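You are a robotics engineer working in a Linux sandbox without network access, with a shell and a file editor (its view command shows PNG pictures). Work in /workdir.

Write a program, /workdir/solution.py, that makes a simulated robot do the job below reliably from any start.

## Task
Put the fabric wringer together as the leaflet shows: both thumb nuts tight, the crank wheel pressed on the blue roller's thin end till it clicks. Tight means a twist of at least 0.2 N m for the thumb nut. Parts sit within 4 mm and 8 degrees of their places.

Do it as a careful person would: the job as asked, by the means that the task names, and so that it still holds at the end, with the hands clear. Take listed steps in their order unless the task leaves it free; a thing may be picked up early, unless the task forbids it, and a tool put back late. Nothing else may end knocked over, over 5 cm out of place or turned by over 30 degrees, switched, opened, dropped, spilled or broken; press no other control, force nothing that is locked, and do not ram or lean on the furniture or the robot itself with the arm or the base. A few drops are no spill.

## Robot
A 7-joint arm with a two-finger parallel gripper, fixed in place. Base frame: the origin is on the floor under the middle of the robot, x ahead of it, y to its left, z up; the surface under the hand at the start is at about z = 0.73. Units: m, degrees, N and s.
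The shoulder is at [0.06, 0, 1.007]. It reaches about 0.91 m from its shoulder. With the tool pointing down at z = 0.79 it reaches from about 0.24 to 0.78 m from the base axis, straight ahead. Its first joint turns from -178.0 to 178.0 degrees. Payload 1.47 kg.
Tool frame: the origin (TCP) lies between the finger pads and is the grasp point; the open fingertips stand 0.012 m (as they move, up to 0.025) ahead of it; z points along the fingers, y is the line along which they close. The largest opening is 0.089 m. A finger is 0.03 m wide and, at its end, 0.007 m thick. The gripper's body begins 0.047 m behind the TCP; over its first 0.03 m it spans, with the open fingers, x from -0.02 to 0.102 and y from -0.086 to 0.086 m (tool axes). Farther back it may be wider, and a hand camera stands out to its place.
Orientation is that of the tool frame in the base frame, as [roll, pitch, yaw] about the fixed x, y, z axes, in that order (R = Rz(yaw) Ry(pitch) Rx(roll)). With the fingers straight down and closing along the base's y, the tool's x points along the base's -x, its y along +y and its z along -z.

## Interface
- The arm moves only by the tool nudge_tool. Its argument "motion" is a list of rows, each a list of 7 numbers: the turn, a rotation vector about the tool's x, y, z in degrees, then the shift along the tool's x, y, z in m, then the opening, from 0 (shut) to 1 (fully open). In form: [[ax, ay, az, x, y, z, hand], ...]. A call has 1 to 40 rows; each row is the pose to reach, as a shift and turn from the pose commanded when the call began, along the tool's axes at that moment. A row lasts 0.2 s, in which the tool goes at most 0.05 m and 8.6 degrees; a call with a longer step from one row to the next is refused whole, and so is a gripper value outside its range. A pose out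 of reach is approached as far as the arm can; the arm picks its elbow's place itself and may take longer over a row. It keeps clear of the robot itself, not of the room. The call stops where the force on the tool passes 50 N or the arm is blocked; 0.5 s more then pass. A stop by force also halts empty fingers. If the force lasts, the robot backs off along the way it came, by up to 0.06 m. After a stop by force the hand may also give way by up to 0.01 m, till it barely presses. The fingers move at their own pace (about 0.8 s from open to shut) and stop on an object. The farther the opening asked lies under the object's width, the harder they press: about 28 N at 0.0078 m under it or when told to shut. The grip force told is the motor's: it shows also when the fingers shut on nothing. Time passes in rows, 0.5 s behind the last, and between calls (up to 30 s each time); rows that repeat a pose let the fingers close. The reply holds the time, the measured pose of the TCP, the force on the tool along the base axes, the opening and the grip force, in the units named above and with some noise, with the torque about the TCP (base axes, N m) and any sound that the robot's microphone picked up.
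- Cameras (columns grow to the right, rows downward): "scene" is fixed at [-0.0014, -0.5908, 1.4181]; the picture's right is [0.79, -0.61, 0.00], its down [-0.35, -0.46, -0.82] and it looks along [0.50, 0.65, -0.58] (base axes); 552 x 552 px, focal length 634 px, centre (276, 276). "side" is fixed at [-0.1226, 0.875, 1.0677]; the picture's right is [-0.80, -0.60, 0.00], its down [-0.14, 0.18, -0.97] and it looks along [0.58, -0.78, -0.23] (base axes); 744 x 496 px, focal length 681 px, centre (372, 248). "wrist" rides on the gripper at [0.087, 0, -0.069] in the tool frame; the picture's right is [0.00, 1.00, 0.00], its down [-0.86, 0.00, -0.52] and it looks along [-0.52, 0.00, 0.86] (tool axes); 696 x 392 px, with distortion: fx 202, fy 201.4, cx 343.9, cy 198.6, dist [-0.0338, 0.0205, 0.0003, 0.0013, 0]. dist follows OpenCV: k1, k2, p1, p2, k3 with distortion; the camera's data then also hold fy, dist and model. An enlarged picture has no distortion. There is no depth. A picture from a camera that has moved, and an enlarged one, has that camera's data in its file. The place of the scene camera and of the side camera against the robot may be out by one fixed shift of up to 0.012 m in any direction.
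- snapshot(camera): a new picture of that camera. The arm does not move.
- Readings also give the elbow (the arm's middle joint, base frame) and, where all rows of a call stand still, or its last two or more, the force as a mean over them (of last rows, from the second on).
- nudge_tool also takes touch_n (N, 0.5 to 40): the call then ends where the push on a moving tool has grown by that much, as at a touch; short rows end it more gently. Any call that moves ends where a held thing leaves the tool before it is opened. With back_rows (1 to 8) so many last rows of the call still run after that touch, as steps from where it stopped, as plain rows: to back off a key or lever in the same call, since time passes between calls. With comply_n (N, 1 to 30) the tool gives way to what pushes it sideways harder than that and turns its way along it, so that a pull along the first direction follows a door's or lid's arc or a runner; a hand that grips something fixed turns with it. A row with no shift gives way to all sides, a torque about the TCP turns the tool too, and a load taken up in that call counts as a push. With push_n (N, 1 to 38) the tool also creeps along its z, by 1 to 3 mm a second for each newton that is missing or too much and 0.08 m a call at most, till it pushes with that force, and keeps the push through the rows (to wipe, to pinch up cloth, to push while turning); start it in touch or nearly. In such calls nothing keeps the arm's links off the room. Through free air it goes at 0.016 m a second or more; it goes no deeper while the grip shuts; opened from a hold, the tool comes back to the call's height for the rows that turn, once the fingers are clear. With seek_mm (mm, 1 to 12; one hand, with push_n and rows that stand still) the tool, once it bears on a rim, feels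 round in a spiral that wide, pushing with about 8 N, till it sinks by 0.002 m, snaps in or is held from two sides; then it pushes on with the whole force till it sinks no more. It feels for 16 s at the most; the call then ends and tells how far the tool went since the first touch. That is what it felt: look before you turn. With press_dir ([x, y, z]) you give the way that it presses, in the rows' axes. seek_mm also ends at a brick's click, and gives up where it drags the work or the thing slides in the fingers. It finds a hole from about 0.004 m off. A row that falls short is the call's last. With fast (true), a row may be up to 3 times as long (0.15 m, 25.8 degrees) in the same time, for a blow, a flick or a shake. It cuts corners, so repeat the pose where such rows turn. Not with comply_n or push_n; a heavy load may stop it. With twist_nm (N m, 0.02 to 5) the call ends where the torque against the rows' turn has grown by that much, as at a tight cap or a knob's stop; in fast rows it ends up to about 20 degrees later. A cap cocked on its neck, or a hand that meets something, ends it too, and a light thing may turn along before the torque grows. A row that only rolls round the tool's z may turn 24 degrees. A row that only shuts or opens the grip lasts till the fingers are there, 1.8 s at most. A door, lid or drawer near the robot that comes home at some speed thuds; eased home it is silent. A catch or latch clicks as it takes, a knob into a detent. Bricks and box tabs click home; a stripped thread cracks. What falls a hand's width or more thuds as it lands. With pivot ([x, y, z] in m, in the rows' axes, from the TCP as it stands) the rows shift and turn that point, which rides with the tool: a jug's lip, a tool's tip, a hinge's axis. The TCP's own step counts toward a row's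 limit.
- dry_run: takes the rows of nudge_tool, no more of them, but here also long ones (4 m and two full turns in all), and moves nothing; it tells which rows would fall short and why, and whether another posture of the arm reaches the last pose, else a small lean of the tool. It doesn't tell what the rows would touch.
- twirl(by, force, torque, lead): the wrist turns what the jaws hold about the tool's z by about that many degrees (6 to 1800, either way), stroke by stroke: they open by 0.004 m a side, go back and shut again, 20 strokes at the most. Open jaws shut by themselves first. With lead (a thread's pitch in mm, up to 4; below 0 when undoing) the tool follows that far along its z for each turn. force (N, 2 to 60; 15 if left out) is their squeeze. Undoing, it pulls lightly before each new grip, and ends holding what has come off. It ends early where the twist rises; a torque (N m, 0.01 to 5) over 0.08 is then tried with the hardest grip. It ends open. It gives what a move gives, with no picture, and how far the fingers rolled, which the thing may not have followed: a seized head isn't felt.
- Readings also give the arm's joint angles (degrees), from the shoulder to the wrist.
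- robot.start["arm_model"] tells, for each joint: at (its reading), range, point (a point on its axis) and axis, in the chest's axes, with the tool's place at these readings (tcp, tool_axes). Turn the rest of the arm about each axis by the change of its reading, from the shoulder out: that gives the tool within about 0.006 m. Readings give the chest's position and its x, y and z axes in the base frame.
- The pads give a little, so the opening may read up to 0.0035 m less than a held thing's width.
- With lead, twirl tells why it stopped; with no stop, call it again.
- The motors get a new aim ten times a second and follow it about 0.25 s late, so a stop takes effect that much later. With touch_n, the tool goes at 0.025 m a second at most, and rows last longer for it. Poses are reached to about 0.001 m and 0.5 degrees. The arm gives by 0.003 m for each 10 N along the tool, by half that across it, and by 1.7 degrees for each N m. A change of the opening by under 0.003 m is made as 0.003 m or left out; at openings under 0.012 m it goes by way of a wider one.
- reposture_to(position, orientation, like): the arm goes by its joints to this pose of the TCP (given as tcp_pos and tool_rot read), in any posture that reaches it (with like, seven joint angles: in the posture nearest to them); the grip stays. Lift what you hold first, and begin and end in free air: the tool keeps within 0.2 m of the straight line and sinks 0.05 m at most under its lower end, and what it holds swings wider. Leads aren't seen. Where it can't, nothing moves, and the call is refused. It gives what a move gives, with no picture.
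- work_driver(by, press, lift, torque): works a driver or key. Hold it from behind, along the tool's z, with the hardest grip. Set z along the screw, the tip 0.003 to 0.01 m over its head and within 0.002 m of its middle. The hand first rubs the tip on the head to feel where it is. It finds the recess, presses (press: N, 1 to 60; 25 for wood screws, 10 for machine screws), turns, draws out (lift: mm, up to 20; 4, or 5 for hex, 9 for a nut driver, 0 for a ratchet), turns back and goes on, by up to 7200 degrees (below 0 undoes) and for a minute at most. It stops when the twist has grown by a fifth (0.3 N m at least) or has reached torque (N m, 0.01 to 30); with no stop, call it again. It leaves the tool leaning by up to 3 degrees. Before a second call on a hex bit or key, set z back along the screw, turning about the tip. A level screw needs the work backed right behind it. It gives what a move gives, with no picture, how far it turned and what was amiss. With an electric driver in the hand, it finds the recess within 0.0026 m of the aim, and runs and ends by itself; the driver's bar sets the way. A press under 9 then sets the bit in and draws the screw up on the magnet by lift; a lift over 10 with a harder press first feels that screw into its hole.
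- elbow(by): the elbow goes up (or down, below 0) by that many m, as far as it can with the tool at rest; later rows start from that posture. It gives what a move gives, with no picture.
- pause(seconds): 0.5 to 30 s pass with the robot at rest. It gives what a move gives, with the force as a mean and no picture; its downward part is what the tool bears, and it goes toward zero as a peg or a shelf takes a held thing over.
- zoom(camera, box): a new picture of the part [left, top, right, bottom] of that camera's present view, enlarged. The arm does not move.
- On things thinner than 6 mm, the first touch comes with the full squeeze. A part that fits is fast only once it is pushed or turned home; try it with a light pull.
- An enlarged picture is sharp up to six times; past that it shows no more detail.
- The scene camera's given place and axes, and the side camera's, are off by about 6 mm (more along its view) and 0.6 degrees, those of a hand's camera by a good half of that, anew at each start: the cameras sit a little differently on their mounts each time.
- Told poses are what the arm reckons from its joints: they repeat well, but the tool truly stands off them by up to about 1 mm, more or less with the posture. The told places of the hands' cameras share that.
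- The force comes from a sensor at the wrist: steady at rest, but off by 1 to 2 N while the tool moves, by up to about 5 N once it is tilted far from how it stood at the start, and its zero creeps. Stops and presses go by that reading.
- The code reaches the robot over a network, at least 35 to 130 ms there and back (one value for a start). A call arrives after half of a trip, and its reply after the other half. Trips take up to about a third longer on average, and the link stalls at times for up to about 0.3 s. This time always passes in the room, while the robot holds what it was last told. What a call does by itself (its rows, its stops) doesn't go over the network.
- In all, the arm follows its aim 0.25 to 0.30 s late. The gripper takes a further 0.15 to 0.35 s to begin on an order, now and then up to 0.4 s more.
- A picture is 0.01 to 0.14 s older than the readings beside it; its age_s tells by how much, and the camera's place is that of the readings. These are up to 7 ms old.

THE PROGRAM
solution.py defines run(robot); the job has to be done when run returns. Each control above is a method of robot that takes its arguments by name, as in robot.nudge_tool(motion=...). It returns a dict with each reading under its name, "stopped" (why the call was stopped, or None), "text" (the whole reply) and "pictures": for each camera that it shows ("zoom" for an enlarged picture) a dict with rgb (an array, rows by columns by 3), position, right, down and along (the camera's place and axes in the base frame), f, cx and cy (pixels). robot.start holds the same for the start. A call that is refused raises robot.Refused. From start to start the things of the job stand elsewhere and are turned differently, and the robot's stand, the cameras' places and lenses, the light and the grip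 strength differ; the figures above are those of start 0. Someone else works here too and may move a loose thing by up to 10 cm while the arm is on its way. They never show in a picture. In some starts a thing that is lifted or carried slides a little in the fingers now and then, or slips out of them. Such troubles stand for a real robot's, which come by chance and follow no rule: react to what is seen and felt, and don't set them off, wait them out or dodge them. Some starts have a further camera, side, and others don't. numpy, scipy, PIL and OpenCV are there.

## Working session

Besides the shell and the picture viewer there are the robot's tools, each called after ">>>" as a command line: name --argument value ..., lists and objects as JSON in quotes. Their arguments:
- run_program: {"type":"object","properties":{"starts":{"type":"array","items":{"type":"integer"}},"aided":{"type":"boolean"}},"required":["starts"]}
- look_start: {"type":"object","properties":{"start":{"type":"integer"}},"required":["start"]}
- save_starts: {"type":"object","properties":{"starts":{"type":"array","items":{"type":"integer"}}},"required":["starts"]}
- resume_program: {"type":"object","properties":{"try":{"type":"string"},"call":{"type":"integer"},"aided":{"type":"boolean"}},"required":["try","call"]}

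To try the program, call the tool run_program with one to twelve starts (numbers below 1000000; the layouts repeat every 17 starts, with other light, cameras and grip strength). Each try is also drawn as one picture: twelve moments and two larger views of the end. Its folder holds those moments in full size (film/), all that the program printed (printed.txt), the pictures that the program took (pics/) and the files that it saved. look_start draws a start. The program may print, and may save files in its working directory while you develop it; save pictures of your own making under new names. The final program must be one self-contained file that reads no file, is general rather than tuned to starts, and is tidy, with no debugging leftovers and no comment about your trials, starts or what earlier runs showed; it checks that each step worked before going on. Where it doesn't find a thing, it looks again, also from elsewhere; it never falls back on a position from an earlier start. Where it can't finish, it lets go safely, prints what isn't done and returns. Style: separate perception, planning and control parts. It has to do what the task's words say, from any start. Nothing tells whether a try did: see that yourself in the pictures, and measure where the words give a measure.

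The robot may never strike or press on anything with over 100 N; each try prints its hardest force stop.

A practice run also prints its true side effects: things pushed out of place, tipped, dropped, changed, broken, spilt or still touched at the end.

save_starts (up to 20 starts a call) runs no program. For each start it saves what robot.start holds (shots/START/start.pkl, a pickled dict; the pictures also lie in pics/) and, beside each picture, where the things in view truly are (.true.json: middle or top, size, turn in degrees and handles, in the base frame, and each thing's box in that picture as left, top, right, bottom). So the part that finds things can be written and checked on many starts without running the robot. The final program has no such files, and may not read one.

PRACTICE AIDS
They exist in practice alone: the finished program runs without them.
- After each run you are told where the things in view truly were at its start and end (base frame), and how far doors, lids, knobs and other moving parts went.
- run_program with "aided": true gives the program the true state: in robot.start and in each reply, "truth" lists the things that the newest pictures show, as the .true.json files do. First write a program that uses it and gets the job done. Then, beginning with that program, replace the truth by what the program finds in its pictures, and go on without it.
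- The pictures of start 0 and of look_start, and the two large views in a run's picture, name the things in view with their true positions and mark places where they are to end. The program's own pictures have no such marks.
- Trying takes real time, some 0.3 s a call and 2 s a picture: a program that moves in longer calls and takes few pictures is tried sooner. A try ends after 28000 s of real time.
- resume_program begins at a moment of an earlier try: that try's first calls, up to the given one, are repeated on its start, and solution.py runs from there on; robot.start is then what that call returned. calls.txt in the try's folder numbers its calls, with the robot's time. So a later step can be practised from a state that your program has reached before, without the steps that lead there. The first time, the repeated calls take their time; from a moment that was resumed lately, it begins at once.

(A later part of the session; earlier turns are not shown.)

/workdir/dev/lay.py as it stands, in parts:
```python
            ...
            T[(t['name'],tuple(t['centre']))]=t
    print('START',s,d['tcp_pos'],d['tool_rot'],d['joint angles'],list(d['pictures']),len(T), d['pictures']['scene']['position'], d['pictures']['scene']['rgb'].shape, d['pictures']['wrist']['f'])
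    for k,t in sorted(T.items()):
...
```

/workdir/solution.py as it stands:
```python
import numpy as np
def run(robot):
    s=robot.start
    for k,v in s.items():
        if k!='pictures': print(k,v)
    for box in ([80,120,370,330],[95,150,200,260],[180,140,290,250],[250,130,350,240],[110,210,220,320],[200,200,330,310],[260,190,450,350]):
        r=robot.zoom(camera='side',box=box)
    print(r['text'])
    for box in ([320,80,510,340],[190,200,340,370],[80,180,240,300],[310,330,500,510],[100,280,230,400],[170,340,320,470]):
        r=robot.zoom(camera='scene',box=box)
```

View /workdir/dev/scenes.png

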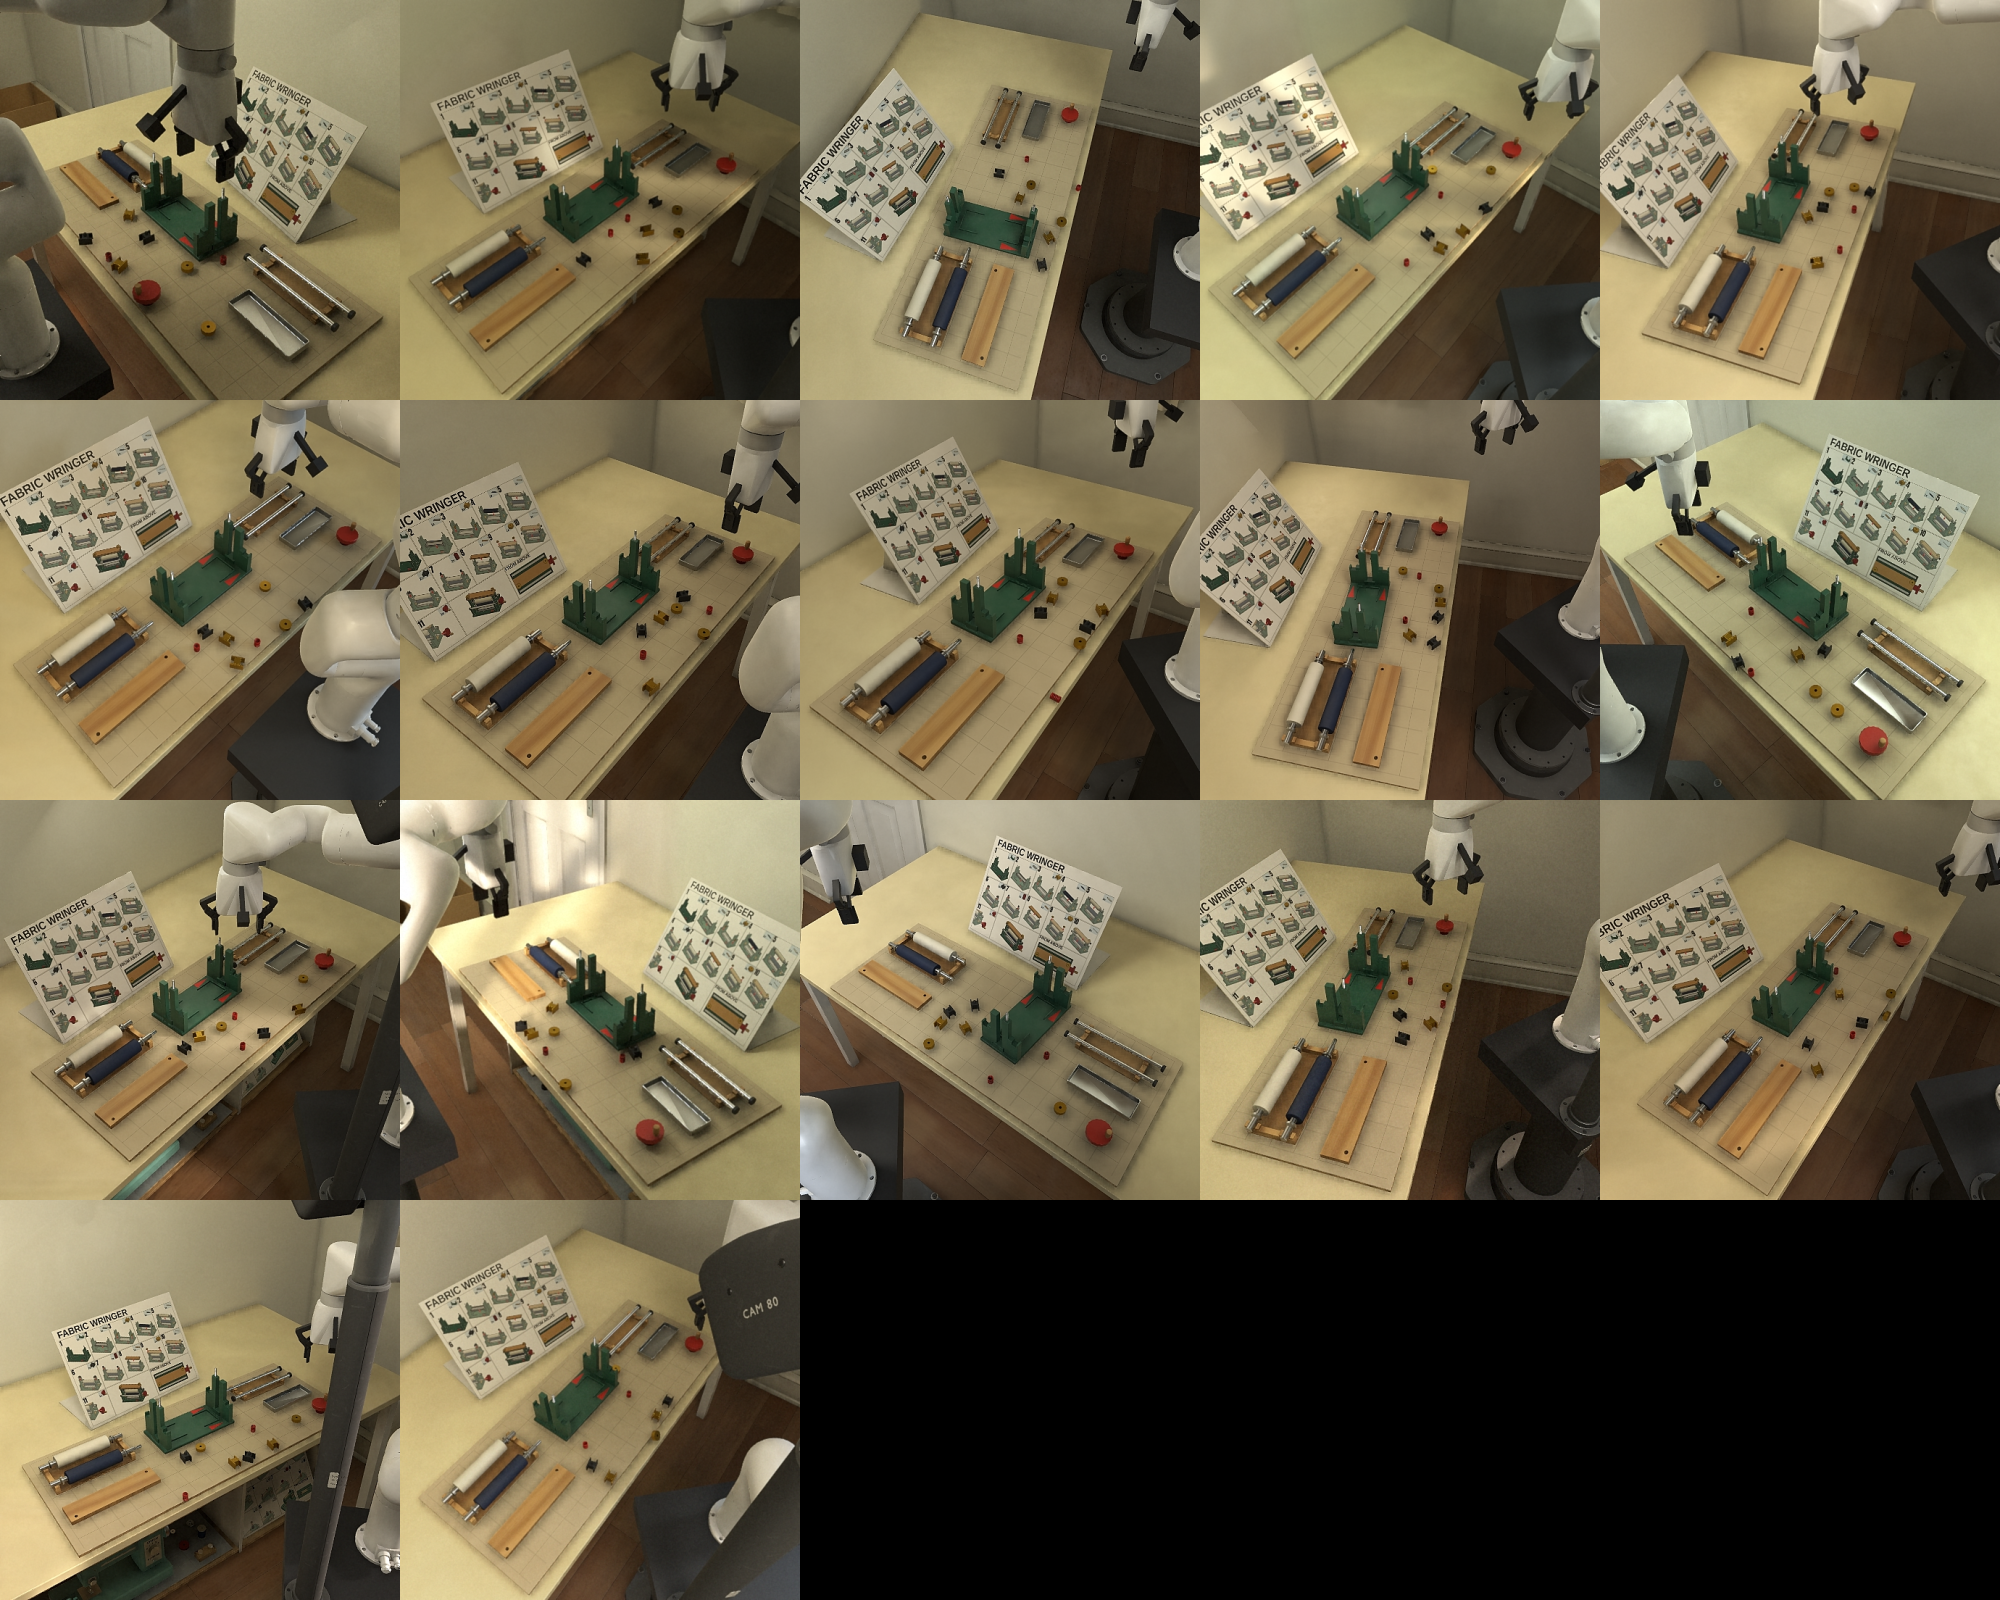

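```bash
cd /workdir; cat > dev/lay2.py <<'E'
import json,pickle,numpy as np,cv2,glob
for s in range(17):
    d=pickle.load(open(f'shots/{s}/start.pkl','rb'))
    T={}
    for c in d['pictures']:
        for t in json.load(open(f'shots/{s}/pics/000_{c}.true.json'))['things']:
            T[(t['name'],tuple(t['centre']))]=t
    bar=[t for t in T.values() if t['name']=='top bar'][0]
    a=np.radians(bar['yaw']+90); R=np.array([[np.cos(a),-np.sin(a)],[np.sin(a),np.cos(a)]])
    o=np.array(bar['centre'][:2])-R@[0,.407]
    print('START',s,'matyaw',bar['yaw']+90,'o',o.round(3),'robot in mat',(R.T@-o).round(3))
    out=[]
    for k,t in sorted(T.items()):
        p=R.T@(np.array(t['centre'][:2])-o)
        out.append(f"{t['name'].split()[-1]}({p[0]*1000:.0f},{p[1]*1000:.0f},y{(t['yaw']-bar['yaw']-90+180)%360-180:.0f},r{np.hypot(*t['centre'][:2])*1000:.0f}"+(f",TILT{t['tilt']}" if t['tilt'] and 'ro' not in t['name'] else '')+(f",Z{t['foot_top_z']}" if t['foot_top_z'][0]<.739 else '')+")")
    print('   ',' '.join(out))
E
python3 dev/lay2.py
```

```text
START 0 matyaw 0.0 o [0.389 0.   ] robot in mat [-0.389  0.   ]
    roller(100,397,y-180,r630) bearing(-91,74,y-68,r307) bearing(15,214,y-45,r457) wheel(-94,-39,y-177,r298) pan(49,-228,y-90,r494) rod(134,-198,y0,r559) rod(182,-198,y0,r604) block(-109,197,y60,r342) block(4,116,y-91,r410) spring(-97,110,y-168,r312) spring(93,-50,y-165,r485) nut(-46,-172,y-90,r384) nut(19,-19,y-84,r408) bar(0,407,y-90,r563) roller(172,407,y-180,r693) frame(110,102,y-90,r509)
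START 1 matyaw 45.0 o [0.432 0.315] robot in mat [-0.528  0.082]
    roller(100,398,y-180,r703) bearing(-97,140,y-40,r435) bearing(-47,68,y152,r482) wheel(-50,-267,y-90,r592) pan(49,-228,y-90,r656) rod(135,-198,y0,r720) rod(183,-198,y0,r764) block(-2,239,y-83,r549) block(3,-23,y167,r541) spring(10,137,y96,r541) spring(13,71,y43,r542) nut(-107,18,y-93,r426) nut(-56,-41,y120,r488) bar(0,407,y-90,r620) roller(172,408,y-180,r772) frame(110,102,y-90,r638)
START 2 matyaw -1.0 o [ 0.538 -0.111] robot in mat [-0.54   0.102]
    roller(100,397,y-180,r705) bearing(-91,168,y43,r454) bearing(21,73,y-4,r561) wheel(-46,-269,y-90,r617) pan(53,-228,y-90,r678) rod(139,-198,y0,r741) rod(187,-198,y0,r786) block(-91,249,y-153,r472) block(104,10,y97,r650) spring(-133,-18,y168,r424,Z[0.73, 0.75]) spring(39,-65,y110,r603) nut(-111,111,y-60,r429) nut(2,21,y112,r547) bar(-0,407,y-90,r620) roller(172,407,y-180,r775) frame(69,188,y-178,r615)
START 3 matyaw 45.0 o [0.432 0.315] robot in mat [-0.528  0.082]
    roller(100,398,y-180,r703) bearing(-93,126,y102,r437) bearing(-105,50,y84,r424) wheel(-50,-267,y-90,r592) pan(49,-228,y-90,r656) rod(135,-198,y0,r720) rod(183,-198,y0,r764) block(-45,114,y-96,r485) block(-108,-49,y-20,r440) spring(-57,210,y-49,r489) spring(7,-7,y-173,r543) nut(-45,-171,y-90,r546) nut(80,-66,y-95,r626) bar(0,407,y-90,r620) roller(172,408,y-180,r772) frame(110,102,y-90,r638)
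START 4 matyaw 44.0 o [0.477 0.281] robot in mat [-0.538  0.129]
    roller(100,397,y-180,r692) bearing(-54,253,y119,r500) bearing(16,114,y-140,r555) wheel(-51,-268,y-90,r628) pan(49,-228,y-90,r687) rod(134,-198,y0,r748) rod(182,-198,y0,r791) block(-114,-26,y-12,r452) block(-11,69,y-82,r531) spring(-95,198,y-15,r449) spring(-91,53,y-4,r454) nut(-69,-31,y38,r496) nut(-10,8,y-168,r542) bar(0,407,y-90,r606) roller(172,406,y-180,r762) frame(109,101,y-90,r648)
START 5 matyaw 0.0 o [ 0.378 -0.132] robot in mat [-0.378  0.132]
    roller(100,397,y-180,r547) bearing(-100,200,y123,r286) bearing(-42,173,y101,r338) wheel(-50,-268,y-90,r517) pan(50,-228,y-90,r559) rod(135,-198,y0,r610) rod(183,-198,y0,r651) block(-105,-29,y-105,r317) block(5,194,y172,r388) spring(-97,132,y75,r281) spring(-12,237,y17,r381) nut(-111,51,y-122,r279) nut(-5,-0,y55,r396) bar(0,407,y-90,r467) roller(172,407,y-180,r615) frame(110,102,y-90,r489)
START 6 matyaw 1.0 o [ 0.437 -0.257] robot in mat [-0.433  0.265]
    roller(100,396,y-180,r548) bearing(-101,252,y-8,r332) bearing(-9,67,y88,r467) wheel(-56,-267,y-90,r652) pan(45,-228,y-90,r686) rod(130,-198,y0,r729) rod(178,-199,y0,r767) block(-11,-32,y139,r516) block(4,131,y38,r457) spring(-86,-25,y27,r452) spring(-41,191,y-130,r399) nut(-113,53,y51,r383) nut(-21,18,y5,r480) bar(0,407,y-90,r455) roller(172,406,y-180,r621) frame(108,101,y-90,r564)
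START 7 matyaw -46.0 o [ 0.252 -0.294] robot in mat [-0.387  0.023]
    roller(101,397,y-180,r615) bearing(-102,-13,y-134,r287) bearing(17,15,y-170,r403) wheel(-48,-268,y-90,r446) pan(51,-228,y-90,r504) rod(136,-197,y0,r567) rod(185,-198,y0,r612) block(-99,60,y87,r290) block(13,78,y-58,r403) spring(-134,267,y-90,r351,TILT90,Z[0.728, 0.745]) spring(5,180,y174,r422) nut(29,-59,y129,r424) nut(-109,117,y-56,r292) bar(0,407,y-90,r545) roller(173,407,y-180,r679) frame(111,103,y-90,r504)
START 8 matyaw 45.0 o [0.432 0.315] robot in mat [-0.528  0.082]
    roller(100,398,y-180,r703) bearing(-30,186,y-123,r508) bearing(-95,53,y-84,r434) wheel(-50,-267,y-90,r592) pan(49,-228,y-90,r656) rod(135,-198,y0,r720) rod(183,-198,y0,r764) block(-96,198,y140,r447) block(-95,109,y-28,r434) spring(-9,139,y-147,r522) spring(-20,-38,y-128,r523) nut(-84,2,y-50,r451) nut(34,-51,y-171,r578) bar(0,407,y-90,r620) roller(172,408,y-180,r772) frame(110,126,y-86,r640)
START 9 matyaw 46.0 o [0.418 0.206] robot in mat [-0.439  0.157]
    roller(100,396,y-180,r589) bearing(-88,128,y-90,r352) bearing(-7,-17,y-18,r466) wheel(-53,-268,y-90,r574) pan(48,-228,y-90,r620) rod(132,-199,y0,r673) rod(181,-199,y0,r715) block(-115,64,y-21,r337) block(46,-51,y-77,r527) spring(2,153,y62,r441) spring(-112,22,y162,r353) nut(-47,-110,y-90,r474) nut(-47,-172,y-90,r512) bar(-0,407,y-90,r505) roller(172,406,y-180,r659) frame(109,101,y-90,r551)
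START 10 matyaw 45.0 o [0.472 0.283] robot in mat [-0.534  0.133]
    roller(100,396,y-180,r686) bearing(17,196,y146,r554) bearing(-112,-60,y150,r464) wheel(-54,-268,y-90,r626) pan(47,-228,y-90,r684) rod(132,-199,y0,r744) rod(180,-200,y0,r787) block(17,250,y94,r563) block(-98,75,y139,r439) spring(-88,148,y-52,r446) spring(-3,77,y19,r534) nut(-3,131,y134,r531) nut(-48,-171,y-90,r573) bar(0,407,y-90,r600) roller(172,406,y-180,r757) frame(108,101,y-90,r643)
START 11 matyaw 0.0 o [ 0.528 -0.082] robot in mat [-0.528  0.082]
    roller(100,397,y-180,r703) bearing(-88,150,y88,r445) bearing(9,216,y-62,r553) wheel(-50,-268,y-90,r592) pan(50,-228,y-90,r656) rod(135,-198,y0,r720) rod(183,-198,y0,r764) block(-95,190,y-115,r446) block(80,-49,y-12,r622) spring(-92,72,y-144,r436) spring(43,-49,y-43,r586) nut(-111,-51,y32,r438) nut(-38,125,y-26,r492) bar(0,407,y-90,r620) roller(172,407,y-180,r772) frame(110,102,y-90,r638)
START 12 matyaw 45.0 o [0.432 0.244] robot in mat [-0.478  0.133]
    roller(100,398,y-180,r636) bearing(-25,205,y-87,r458) bearing(-0,141,y-22,r478) wheel(-50,-267,y-90,r585) pan(50,-227,y-90,r639) rod(135,-198,y0,r696) rod(183,-198,y0,r739) block(16,210,y-17,r500) block(75,172,y136,r554) spring(-81,-3,y-170,r420) spring(54,-72,y101,r570) nut(-93,183,y130,r389) nut(-45,-171,y-90,r529) bar(0,407,y-90,r551) roller(172,408,y-180,r706) frame(113,25,y-4,r601)
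START 13 matyaw 44.0 o [0.429 0.256] robot in mat [-0.486  0.114]
    roller(101,397,y-180,r652) bearing(-94,144,y49,r394) bearing(27,-59,y19,r542) wheel(-45,-268,y-90,r584) pan(54,-228,y-90,r639) rod(139,-197,y0,r699) rod(187,-197,y0,r742) block(-42,210,y82,r455) block(-14,136,y-121,r473) spring(-109,69,y104,r380) spring(-6,4,y-85,r493) nut(-107,2,y39,r395) nut(24,69,y-7,r512) bar(0,407,y-90,r568) roller(172,408,y-180,r721) frame(112,103,y-90,r599)
START 14 matyaw 46.0 o [0.472 0.293] robot in mat [-0.539  0.136]
    roller(100,397,y-180,r690) bearing(-60,266,y-127,r496) bearing(9,26,y-145,r558) wheel(-53,-267,y-90,r631) pan(46,-228,y-90,r689) rod(132,-199,y0,r749) rod(180,-199,y0,r793) block(-3,214,y-171,r542) block(-89,83,y108,r453) spring(-85,133,y-40,r453) spring(59,-48,y30,r625) nut(-130,24,y86,r423,TILT90,Z[0.725, 0.761]) nut(-113,-49,y9,r464) bar(-0,407,y-90,r603) roller(172,406,y-180,r760) frame(109,102,y-90,r648)
START 15 matyaw 45.0 o [0.396 0.351] robot in mat [-0.528  0.032]
    roller(100,396,y-180,r726) bearing(-86,93,y88,r446) bearing(-90,-39,y-98,r444) wheel(-50,-268,y-90,r564) pan(50,-229,y-90,r634) rod(135,-199,y0,r702) rod(182,-198,y0,r747) block(6,186,y83,r556) block(-93,48,y121,r436) spring(-113,268,y146,r478) spring(-6,-39,y-36,r527) nut(14,131,y-103,r551) nut(-45,-173,y-90,r524) bar(0,407,y-90,r648) roller(172,406,y-180,r794) frame(110,102,y-90,r642)
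START 16 matyaw 44.0 o [0.455 0.162] robot in mat [-0.44   0.199]
    roller(100,397,y-180,r575) bearing(-99,237,y10,r343) bearing(-92,14,y12,r394) wheel(-46,-268,y-90,r611) pan(54,-229,y-90,r653) rod(139,-198,y0,r702) rod(187,-197,y0,r741) block(-42,237,y17,r400) block(-91,-46,y-173,r426) spring(6,203,y152,r445) spring(9,-1,y-22,r492) nut(-121,68,y46,r345,TILT57,Z[0.723, 0.762]) nut(92,-53,y167,r589) bar(0,407,y-90,r486) roller(172,408,y-180,r646) frame(111,102,y-90,r560)
```

View /workdir/dev/wrists.png

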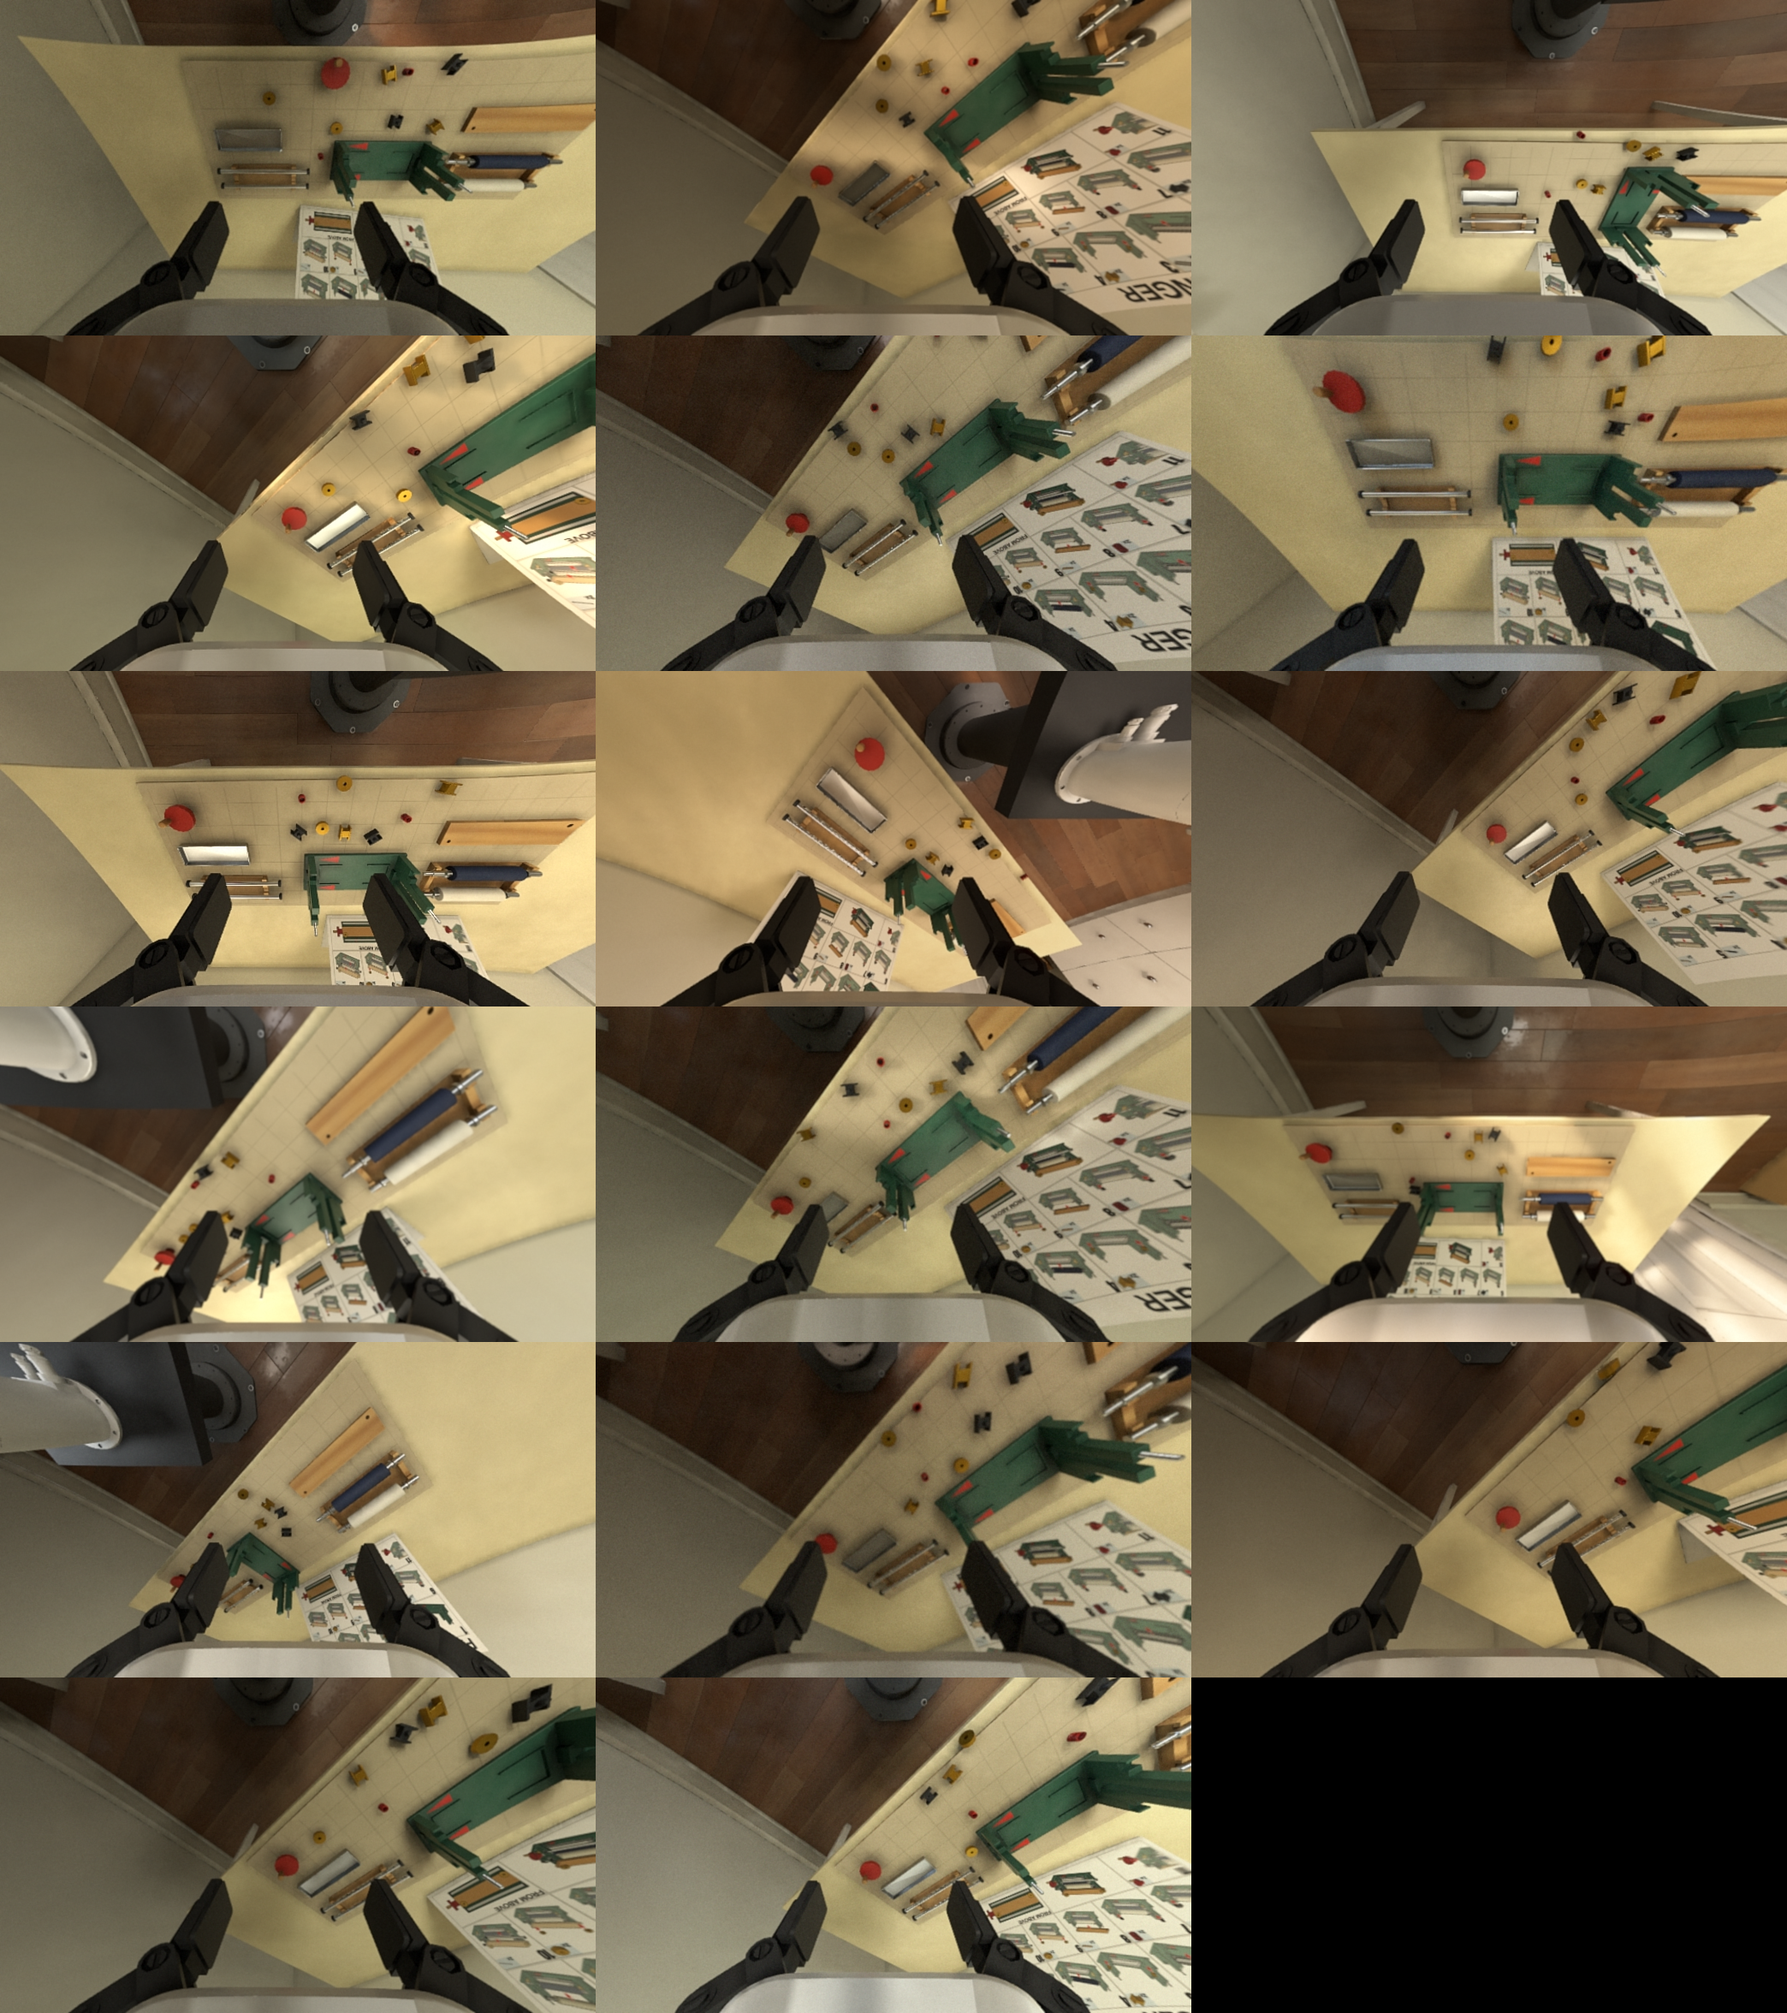

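```bash
cd /workdir; cat > dev/xlib.py <<'E'
import numpy as np, time, pickle
from scipy.spatial.transform import Rotation as Rot
def Rz(d): return Rot.from_euler('z',d,degrees=True).as_matrix()
def Ry(d): return Rot.from_euler('y',d,degrees=True).as_matrix()
def Rx(d): return Rot.from_euler('x',d,degrees=True).as_matrix()
def down(yaw,pitch=0,roll=0):
    return Rz(yaw)@Rx(180)@Ry(pitch)@Rx(roll)
class X:
    def __init__(s,robot):
        s.r=robot; s.up(robot.start); s.hand=min(1,s.last['grip_width']/0.0888); s.log=[]
    def up(s,r):
        s.last=r; s.p=np.array(r['tcp_pos'],float); s.R=Rot.from_euler('xyz',r['tool_rot'],degrees=True).as_matrix(); return r
    def go(s,p=None,R=None,w=None,step=0.04,ang=8,hold=0,**k):
        p=s.p if p is None else np.array(p,float); R=s.R if R is None else R
        if w is not None: s.hand=float(np.clip(w/0.0888,0,1))
        d=s.R.T@(p-s.p); a=Rot.from_matrix(s.R.T@R).as_rotvec(degrees=True)
        n=max(1,int(np.ceil(max(np.linalg.norm(d)/step,np.linalg.norm(a)/ang))))
        rows=[[*(a*i/n),*(d*i/n),s.hand] for i in range(1,n+1)]
        rows+=[rows[-1]]*hold
        t=time.time()
        r=s.up(s.r.nudge_tool(motion=[[float(v) for v in r] for r in rows],**k))
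        print('go',np.round(p,4),'->',r['tcp_pos'],r['tool_rot'],'F',r['ft_force'],'T',r['wrist_torque'],'w',r['grip_width'],r['gripper_force'],'q',r['joint angles'],'stop',r['stopped'],'t',r['time_s'],list(r.get('pictures',{})),r.get('sound',''))
        return r
    def rep(s,p,R,like=None):
        k={} if like is None else dict(like=[float(v) for v in like])
        r=s.up(s.r.reposture_to(position=[float(v) for v in p],orientation=[float(v) for v in Rot.from_matrix(R).as_euler('xyz',degrees=True)],**k))
        print('rep',r['tcp_pos'],r['tool_rot'],r['joint angles'],r['stopped'],r['time_s']); return r
    def camR(s):
        return np.array([[0,1,0],[-.8564,0,-.5165],[-.5165,0,.8564]]).T
    def zoom(s,P,half,name=''):
        c=s.camR().T@(s.R.T@(np.array(P)-s.p)-[0.087,0,-0.069])
        u=343.9+202*c[0]/c[2]; v=198.6+201.4*c[1]/c[2]; h=202*half/c[2]
        h=max(h,33); b=[u-h*696/392,v-h,u+h*696/392,v+h]
        r=s.r.zoom(camera='wrist',box=[float(x) for x in b]); z=r['pictures']['zoom']
        print('zoom',name,np.round(b),z['rgb'].shape,{k:v for k,v in z.items() if k!='rgb'})
        s.log.append((name,s.p.copy(),s.R.copy(),z)); return r
    def look(s,P,yaw,elev,dist):
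        # camera looks at P from dist; pitch so the optical axis has the given elevation below the horizon
        R=down(yaw,-(58.9-elev))
        al=R@np.array([-.5165,0,.8564]); p=np.array(P)-al*dist-R@[0.087,0,-0.069]
        return p,R
E
cat > dev/e1.py <<'E'
def run(robot):
    x=X(robot)
    r=x.go([0.40,0.0,1.05]); print(r['text'])
    print({k:v for k,v in r.items() if k not in('pictures','truth','text')})
    r=robot.snapshot(camera='wrist'); print(r['text'], list(r))
    F=np.array([0.499,0.102,0.80])
    x.rep([0.40,0.0,1.05],down(90),like=[0,-10,0,110,0,80,-90])
    x.rep([0.45,0.1,1.05],down(0),like=[0,-10,0,110,0,80,0])
    x.go([0.45,0.1,1.0]); x.zoom(F,0.1,'top')
    robot.zoom(camera='side',box=[380,0,700,250])
    x.go([0.45,0.1,1.0],down(-90)); x.zoom(F,0.1,'top2')
    robot.zoom(camera='side',box=[300,0,620,250])
    x.go(w=0.02,hold=4)
    robot.zoom(camera='side',box=[300,0,620,250])
    robot.zoom(camera='scene',box=[150,0,400,250])
    r=robot.dry_run(motion=[[0,0,0,0,0,0.5,1],[0,0,0,0.6,0,0,1]]); print(r)
    pickle.dump(x.log,open('log.pkl','wb'))
E
cat dev/xlib.py dev/e1.py > solution.py
```

```text
(no output)
```

>>> run_program --starts '[0]' --aided true

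```text
start 0: the program ran to its end; ended at 17 s after 14 calls; force stops 0; side effects: none; picture: runs/003_start0/film.png
truly, at the start (base frame, m): wringer frame middle [0.499, 0.102, 0.819], turned -90.0 degrees; drip pan middle [0.438, -0.228, 0.747], turned -90.0 degrees; blue drive roller middle [0.489, 0.397, 0.764], turned 180.0 degrees; white roller middle [0.561, 0.407, 0.764], turned 180.0 degrees; top bar middle [0.389, 0.407, 0.745], turned -90.0 degrees; brass bearing middle [0.404, 0.214, 0.748], turned -45.0 degrees; pressure block middle [0.28, 0.197, 0.752], turned 60.0 degrees; red spring middle [0.292, 0.11, 0.749], turned -168.0 degrees; guide rod middle [0.523, -0.198, 0.757], turned 0.0 degrees; brass bearing middle [0.298, 0.074, 0.748], turned -68.0 degrees; pressure block middle [0.393, 0.116, 0.752], turned -91.0 degrees; red spring middle [0.482, -0.05, 0.749], turned -165.0 degrees; guide rod middle [0.571, -0.198, 0.757], turned 0.0 degrees; thumb nut middle [0.408, -0.019, 0.746], turned -84.0 degrees; thumb nut middle [0.343, -0.172, 0.746], turned -90.0 degrees; crank wheel middle [0.295, -0.039, 0.767], turned -177.0 degrees
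truly, at the end (base frame, m): wringer frame middle [0.499, 0.102, 0.819], turned -90.0 degrees; drip pan middle [0.438, -0.228, 0.747], turned -90.0 degrees; blue drive roller middle [0.489, 0.397, 0.764], turned 180.0 degrees; white roller middle [0.561, 0.407, 0.764], turned 180.0 degrees; top bar middle [0.389, 0.407, 0.745], turned -90.0 degrees; brass bearing middle [0.404, 0.214, 0.748], turned -45.0 degrees; pressure block middle [0.28, 0.197, 0.752], turned 60.0 degrees; red spring middle [0.292, 0.11, 0.749], turned -168.0 degrees; guide rod middle [0.523, -0.198, 0.757], turned 0.0 degrees; brass bearing middle [0.298, 0.074, 0.748], turned -68.0 degrees; pressure block middle [0.393, 0.116, 0.752], turned -91.0 degrees; red spring middle [0.482, -0.05, 0.749], turned -165.0 degrees; guide rod middle [0.571, -0.198, 0.757], turned 0.0 degrees; thumb nut middle [0.408, -0.019, 0.746], turned -84.0 degrees; thumb nut middle [0.343, -0.172, 0.746], turned -90.0 degrees; crank wheel middle [0.295, -0.039, 0.767], turned -177.0 degrees
04, 0.0] w 0.0196 0.1 q [-6.5, -14.9, 18.8, 126.1, 5.2, 68.1, 99.8] stop None t 16.2 [] 
{'stopped': None, 'text': 'every row is in reach', 'every row is in reach': '', 'truth': [{'name': 'wringer frame', 'centre': [0.499, 0.102, 0.819], 'size': [0.242, 0.116, 0.16], 'yaw': -90.0, 'tilt': 0, 'foot_top_z': [0.739, 0.899]}, {'name': 'drip pan', 'centre': [0.438, -0.228, 0.747], 'size': [0.16, 0.056, 0.016], 'yaw': -90.0, 'tilt': 0, 'foot_top_z': [0.739, 0.755]}, {'name': 'blue drive roller', 'centre': [0.489, 0.397, 0.764], 'size': [0.036, 0.036, 0.258], 'yaw': 180.0, 'tilt': 90, 'foot_top_z': [0.743, 0.784]}, {'name': 'white roller', 'centre': [0.561, 0.407, 0.764], 'size': [0.036, 0.036, 0.238], 'yaw': 180.0, 'tilt': 90, 'foot_top_z':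 [0.743, 0.784]}, {'name': 'top bar', 'centre': [0.389, 0.407, 0.745], 'size': [0.242, 0.056, 0.012], 'yaw': -90.0, 'tilt': 0, 'foot_top_z': [0.739, 0.751]}, {'name': 'brass bearing', 'centre': [0.404, 0.214, 0.748], 'size': [0.021, 0.03, 0.018], 'yaw': -45.0, 'tilt': 0, 'foot_top_z': [0.739, 0.757]}, {'name': 'pressure block', 'centre': [0.28, 0.197, 0.752], 'size': [0.021, 0.03, 0.027], 'yaw': 60.0, 'tilt': 0, 'foot_top_z': [0.739, 0.766]}, {'name': 'red spring', 'centre': [0.292, 0.11, 0.749], 'size': [0.014, 0.014, 0.02], 'yaw': -168.0, 'tilt': 0, 'foot_top_z': [0.739, 0.759]}, {'name': 'guide rod', 'centre': [0.523, -0.198, 0.757], 'size': [0.018, 0.018, 0.242], 'yaw': 0.0, 'tilt': 90, 'foot_top_z': [0.747, 0.767]}, {'name': 'brass bearing', 'centre': [0.298, 0.074, 0.748], 'size': [0.021, 0.03, 0.018], 'yaw': -68.0, 'tilt': 0, 'foot_top_z': [0.739, 0.757]}, {'name': 'pressure block', 'centre': [0.393, 0.116, 0.752], 'size': [0.021, 0.03, 0.027], 'yaw': -91.0, 'tilt': 0, 'foot_top_z': [0.739, 0.766]}, {'name': 'red spring', 'centre': [0.482, -0.05, 0.749], 'size': [0.014, 0.014, 0.02], 'yaw': -165.0, 'tilt': 0, 'foot_top_z': [0.739, 0.759]}, {'name': 'guide rod', 'centre': [0.571, -0.198, 0.757], 'size': [0.018, 0.018, 0.242], 'yaw': 0.0, 'tilt': 90, 'foot_top_z': [0.747, 0.767]}, {'name': 'thumb nut', 'centre': [0.408, -0.019, 0.746], 'size': [0.028, 0.028, 0.015], 'yaw': -84.0, 'tilt': 0, 'foot_top_z': [0.739, 0.754]}, {'name': 'thumb nut', 'centre': [0.343, -0.172, 0.746], 'size': [0.028, 0.028, 0.015], 'yaw': -90.0, 'tilt': 0, 'foot_top_z': [0.739, 0.754]}, {'name': 'crank wheel', 'centre': [0.295, -0.039, 0.767], 'size': [0.056, 0.056, 0.056], 'yaw': -177.0, 'tilt': 0, 'foot_top_z': [0.739, 0.795]}], 'pictures': {}}
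```

```bash
cd /workdir; d=$(ls -d runs/* | tail -1); ls $d $d/pics; cat $d/printed.txt | cut -c1-900
```

```text
runs/003_start0:
calls.txt
film
film.png
log.pkl
pics
printed.txt
solution.py

runs/003_start0/pics:
000_scene.json
000_scene.png
000_side.json
000_side.png
000_wrist.json
000_wrist.png
002_wrist.json
002_wrist.png
007_zoom.json
007_zoom.png
008_zoom.json
008_zoom.png
011_zoom.json
011_zoom.png
012_zoom.json
012_zoom.png
014_zoom.json
014_zoom.png
015_zoom.json
015_zoom.png
go [0.4  0.   1.05] -> [0.3998, 0.0, 1.0494] [-179.9, -0.1, -180.0] F [0.3, -0.1, 0.1] T [0.02, 0.03, 0.0] w 0.0888 0.0 q [-76.9, -54.4, 49.3, 125.9, 38.1, 95.0, 141.2] stop None t 1.4 [] 
time_s: 1.4
tcp_pos: [0.3998, 0.0, 1.0494]
tool_rot: [-179.9, -0.1, -180.0]
ft_force: [0.3, -0.1, 0.1]
wrist_torque: [0.02, 0.03, 0.0]
grip_width: 0.0888
gripper_force: 0.0
joint angles: [-76.9, -54.4, 49.3, 125.9, 38.1, 95.0, 141.2]
elbow: [0.0489, 0.222, 1.206]
joints allow a turn about the tool's z of: [70.0, -360.0]
chest position: [0.0001, -0.0, 1.007]
chest axes: [[1.0, 0.0, 0.0], [0.0, 1.0, 0.0], [0.0, 0.0, 1.0]]
{'stopped': None, 'time_s': 1.4, 'tcp_pos': [0.3998, 0.0, 1.0494], 'tool_rot': [-179.9, -0.1, -180.0], 'ft_force': [0.3, -0.1, 0.1], 'wrist_torque': [0.02, 0.03, 0.0], 'grip_width': 0.0888, 'gripper_force': 0.0, 'joint angles': [-76.9, -54.4, 49.3, 125.9, 38.1, 95.0, 141.2], 'elbow': [0.0489, 0.222, 1.206], "joints allow a turn about the tool's z of": [70.0, -360.0], 'chest position': [0.0001, -0.0, 1.007], 'chest axes': [[1.0, 0.0, 0.0], [0.0, 1.0, 0.0], [0.0, 0.0, 1.0]]}
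taken ['stopped', 'text', 'taken', 'truth', 'pictures']
rep [0.3997, 0.0001, 1.0498] [179.9, 0.1, 90.1] [13.2, -27.8, -10.3, 129.1, -5.0, 78.3, -85.1] None 6.7
rep [0.4496, 0.0999, 1.0498] [179.9, 0.1, -0.2] [3.2, -15.1, 9.8, 118.7, 2.6, 76.3, 12.2] None 9.4
go [0.45 0.1  1.  ] -> [0.4505, 0.1007, 1.0001] [179.9, 0.1, 0.0] F [-0.1, 0.0, 0.1] T [0.01, -0.02, 0.0] w 0.0888 0.0 q [3.4, -14.0, 10.1, 125.8, 2.6, 68.1, 12.3] stop None t 10.4 [] 
zoom top [199.  32. 486. 194.] (390, 696, 3) {'position': array([0.5374, 0.1004, 1.0693]), 'right': array([-6.0e-04, -1.0e+00,  1.7e-03]), 'down': array([-0.8549,  0.0014,  0.5187]), 'along': array([-0.5187, -0.0011, -0.8549]), 'f': 478.3, 'cx': 352.1, 'cy': 400.9, 'age_s': 0.098}
go [0.45 0.1  1.  ] -> [0.4501, 0.0995, 1.0002] [180.0, 0.1, -90.0] F [-0.1, -0.1, 0.1] T [0.01, 0.0, 0.0] w 0.0888 0.1 q [-6.5, -14.9, 18.9, 126.0, 5.2, 68.1, 99.9] stop None t 13.6 [] 
zoom top2 [179.  80. 438. 226.] (390, 696, 3) {'position': array([0.4504, 0.0124, 1.0694]), 'right': array([-1.e+00, -6.e-04, -2.e-04]), 'down': array([-6.000e-04,  8.553e-01,  5.182e-01]), 'along': array([-0.    ,  0.5182, -0.8553]), 'f': 528.5, 'cx': 443.8, 'cy': 316.5, 'age_s': 0.124}
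go [0.4501 0.0995 1.0002] -> [0.45, 0.0993, 1.0002] [180.0, 0.1, -89.9] F [0.3, 0.1, 0.1] T [-0.01, 0.04, 0.0] w 0.0196 0.1 q [-6.5, -14.9, 18.8, 126.1, 5.2, 68.1, 99.8] stop None t 16.2 [] 
{'stopped': None, 'text': 'every row is in reach', 'every row is in reach': '', 'truth': [{'name': 'wringer frame', 'centre': [0.499, 0.102, 0.819], 'size': [0.242, 0.116, 0.16], 'yaw': -90.0, 'tilt': 0, 'foot_top_z': [0.739, 0.899]}, {'name': 'drip pan', 'centre': [0.438, -0.228, 0.747], 'size': [0.16, 0.056, 0.016], 'yaw': -90.0, 'tilt': 0, 'foot_top_z': [0.739, 0.755]}, {'name': 'blue drive roller', 'centre': [0.489, 0.397, 0.764], 'size': [0.036, 0.036, 0.258], 'yaw': 180.0, 'tilt': 90, 'foot_top_z': [0.743, 0.784]}, {'name': 'white roller', 'centre': [0.561, 0.407, 0.764], 'size': [0.036, 0.036, 0.238], 'yaw': 180.0, 'tilt': 90, 'foot_top_z': [0.743, 0.784]}, {'name': 'top bar', 'centre': [0.389, 0.407, 0.745], 'size': [0.242, 0.056, 0.012], 'yaw': -90.0, 'tilt': 0, 'foot_top_z': [0.739, 0.751]}, {'name': 'brass bearing', 'centre': [0.404, 0.214, 0.748], 'size': [0.021, 0.03, 0.018]
```

```bash
cd /workdir; cat > dev/mont.py <<'E'
import sys,cv2,numpy as np
out=sys.argv[1]; cols=int(sys.argv[2]); fs=sys.argv[3:]
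ims=[cv2.imread(f) for f in fs]
H=max(i.shape[0] for i in ims); W=max(i.shape[1] for i in ims)
rows=(len(ims)+cols-1)//cols
M=np.zeros((rows*H,cols*W,3),np.uint8)
for k,(i,f) in enumerate(zip(ims,fs)):
    y,x=k//cols*H,k%cols*W
    M[y:y+i.shape[0],x:x+i.shape[1]]=i
    cv2.putText(M,f.split('/')[-1][:-4],(x+3,y+14),0,0.5,(255,255,0),1)
cv2.imwrite(out,M)
E
d=runs/003_start0/pics; python3 dev/mont.py dev/m.png 2 $d/007_zoom.png $d/011_zoom.png $d/008_zoom.png $d/012_zoom.png $d/014_zoom.png $d/015_zoom.png
```

```text
(no output)
```

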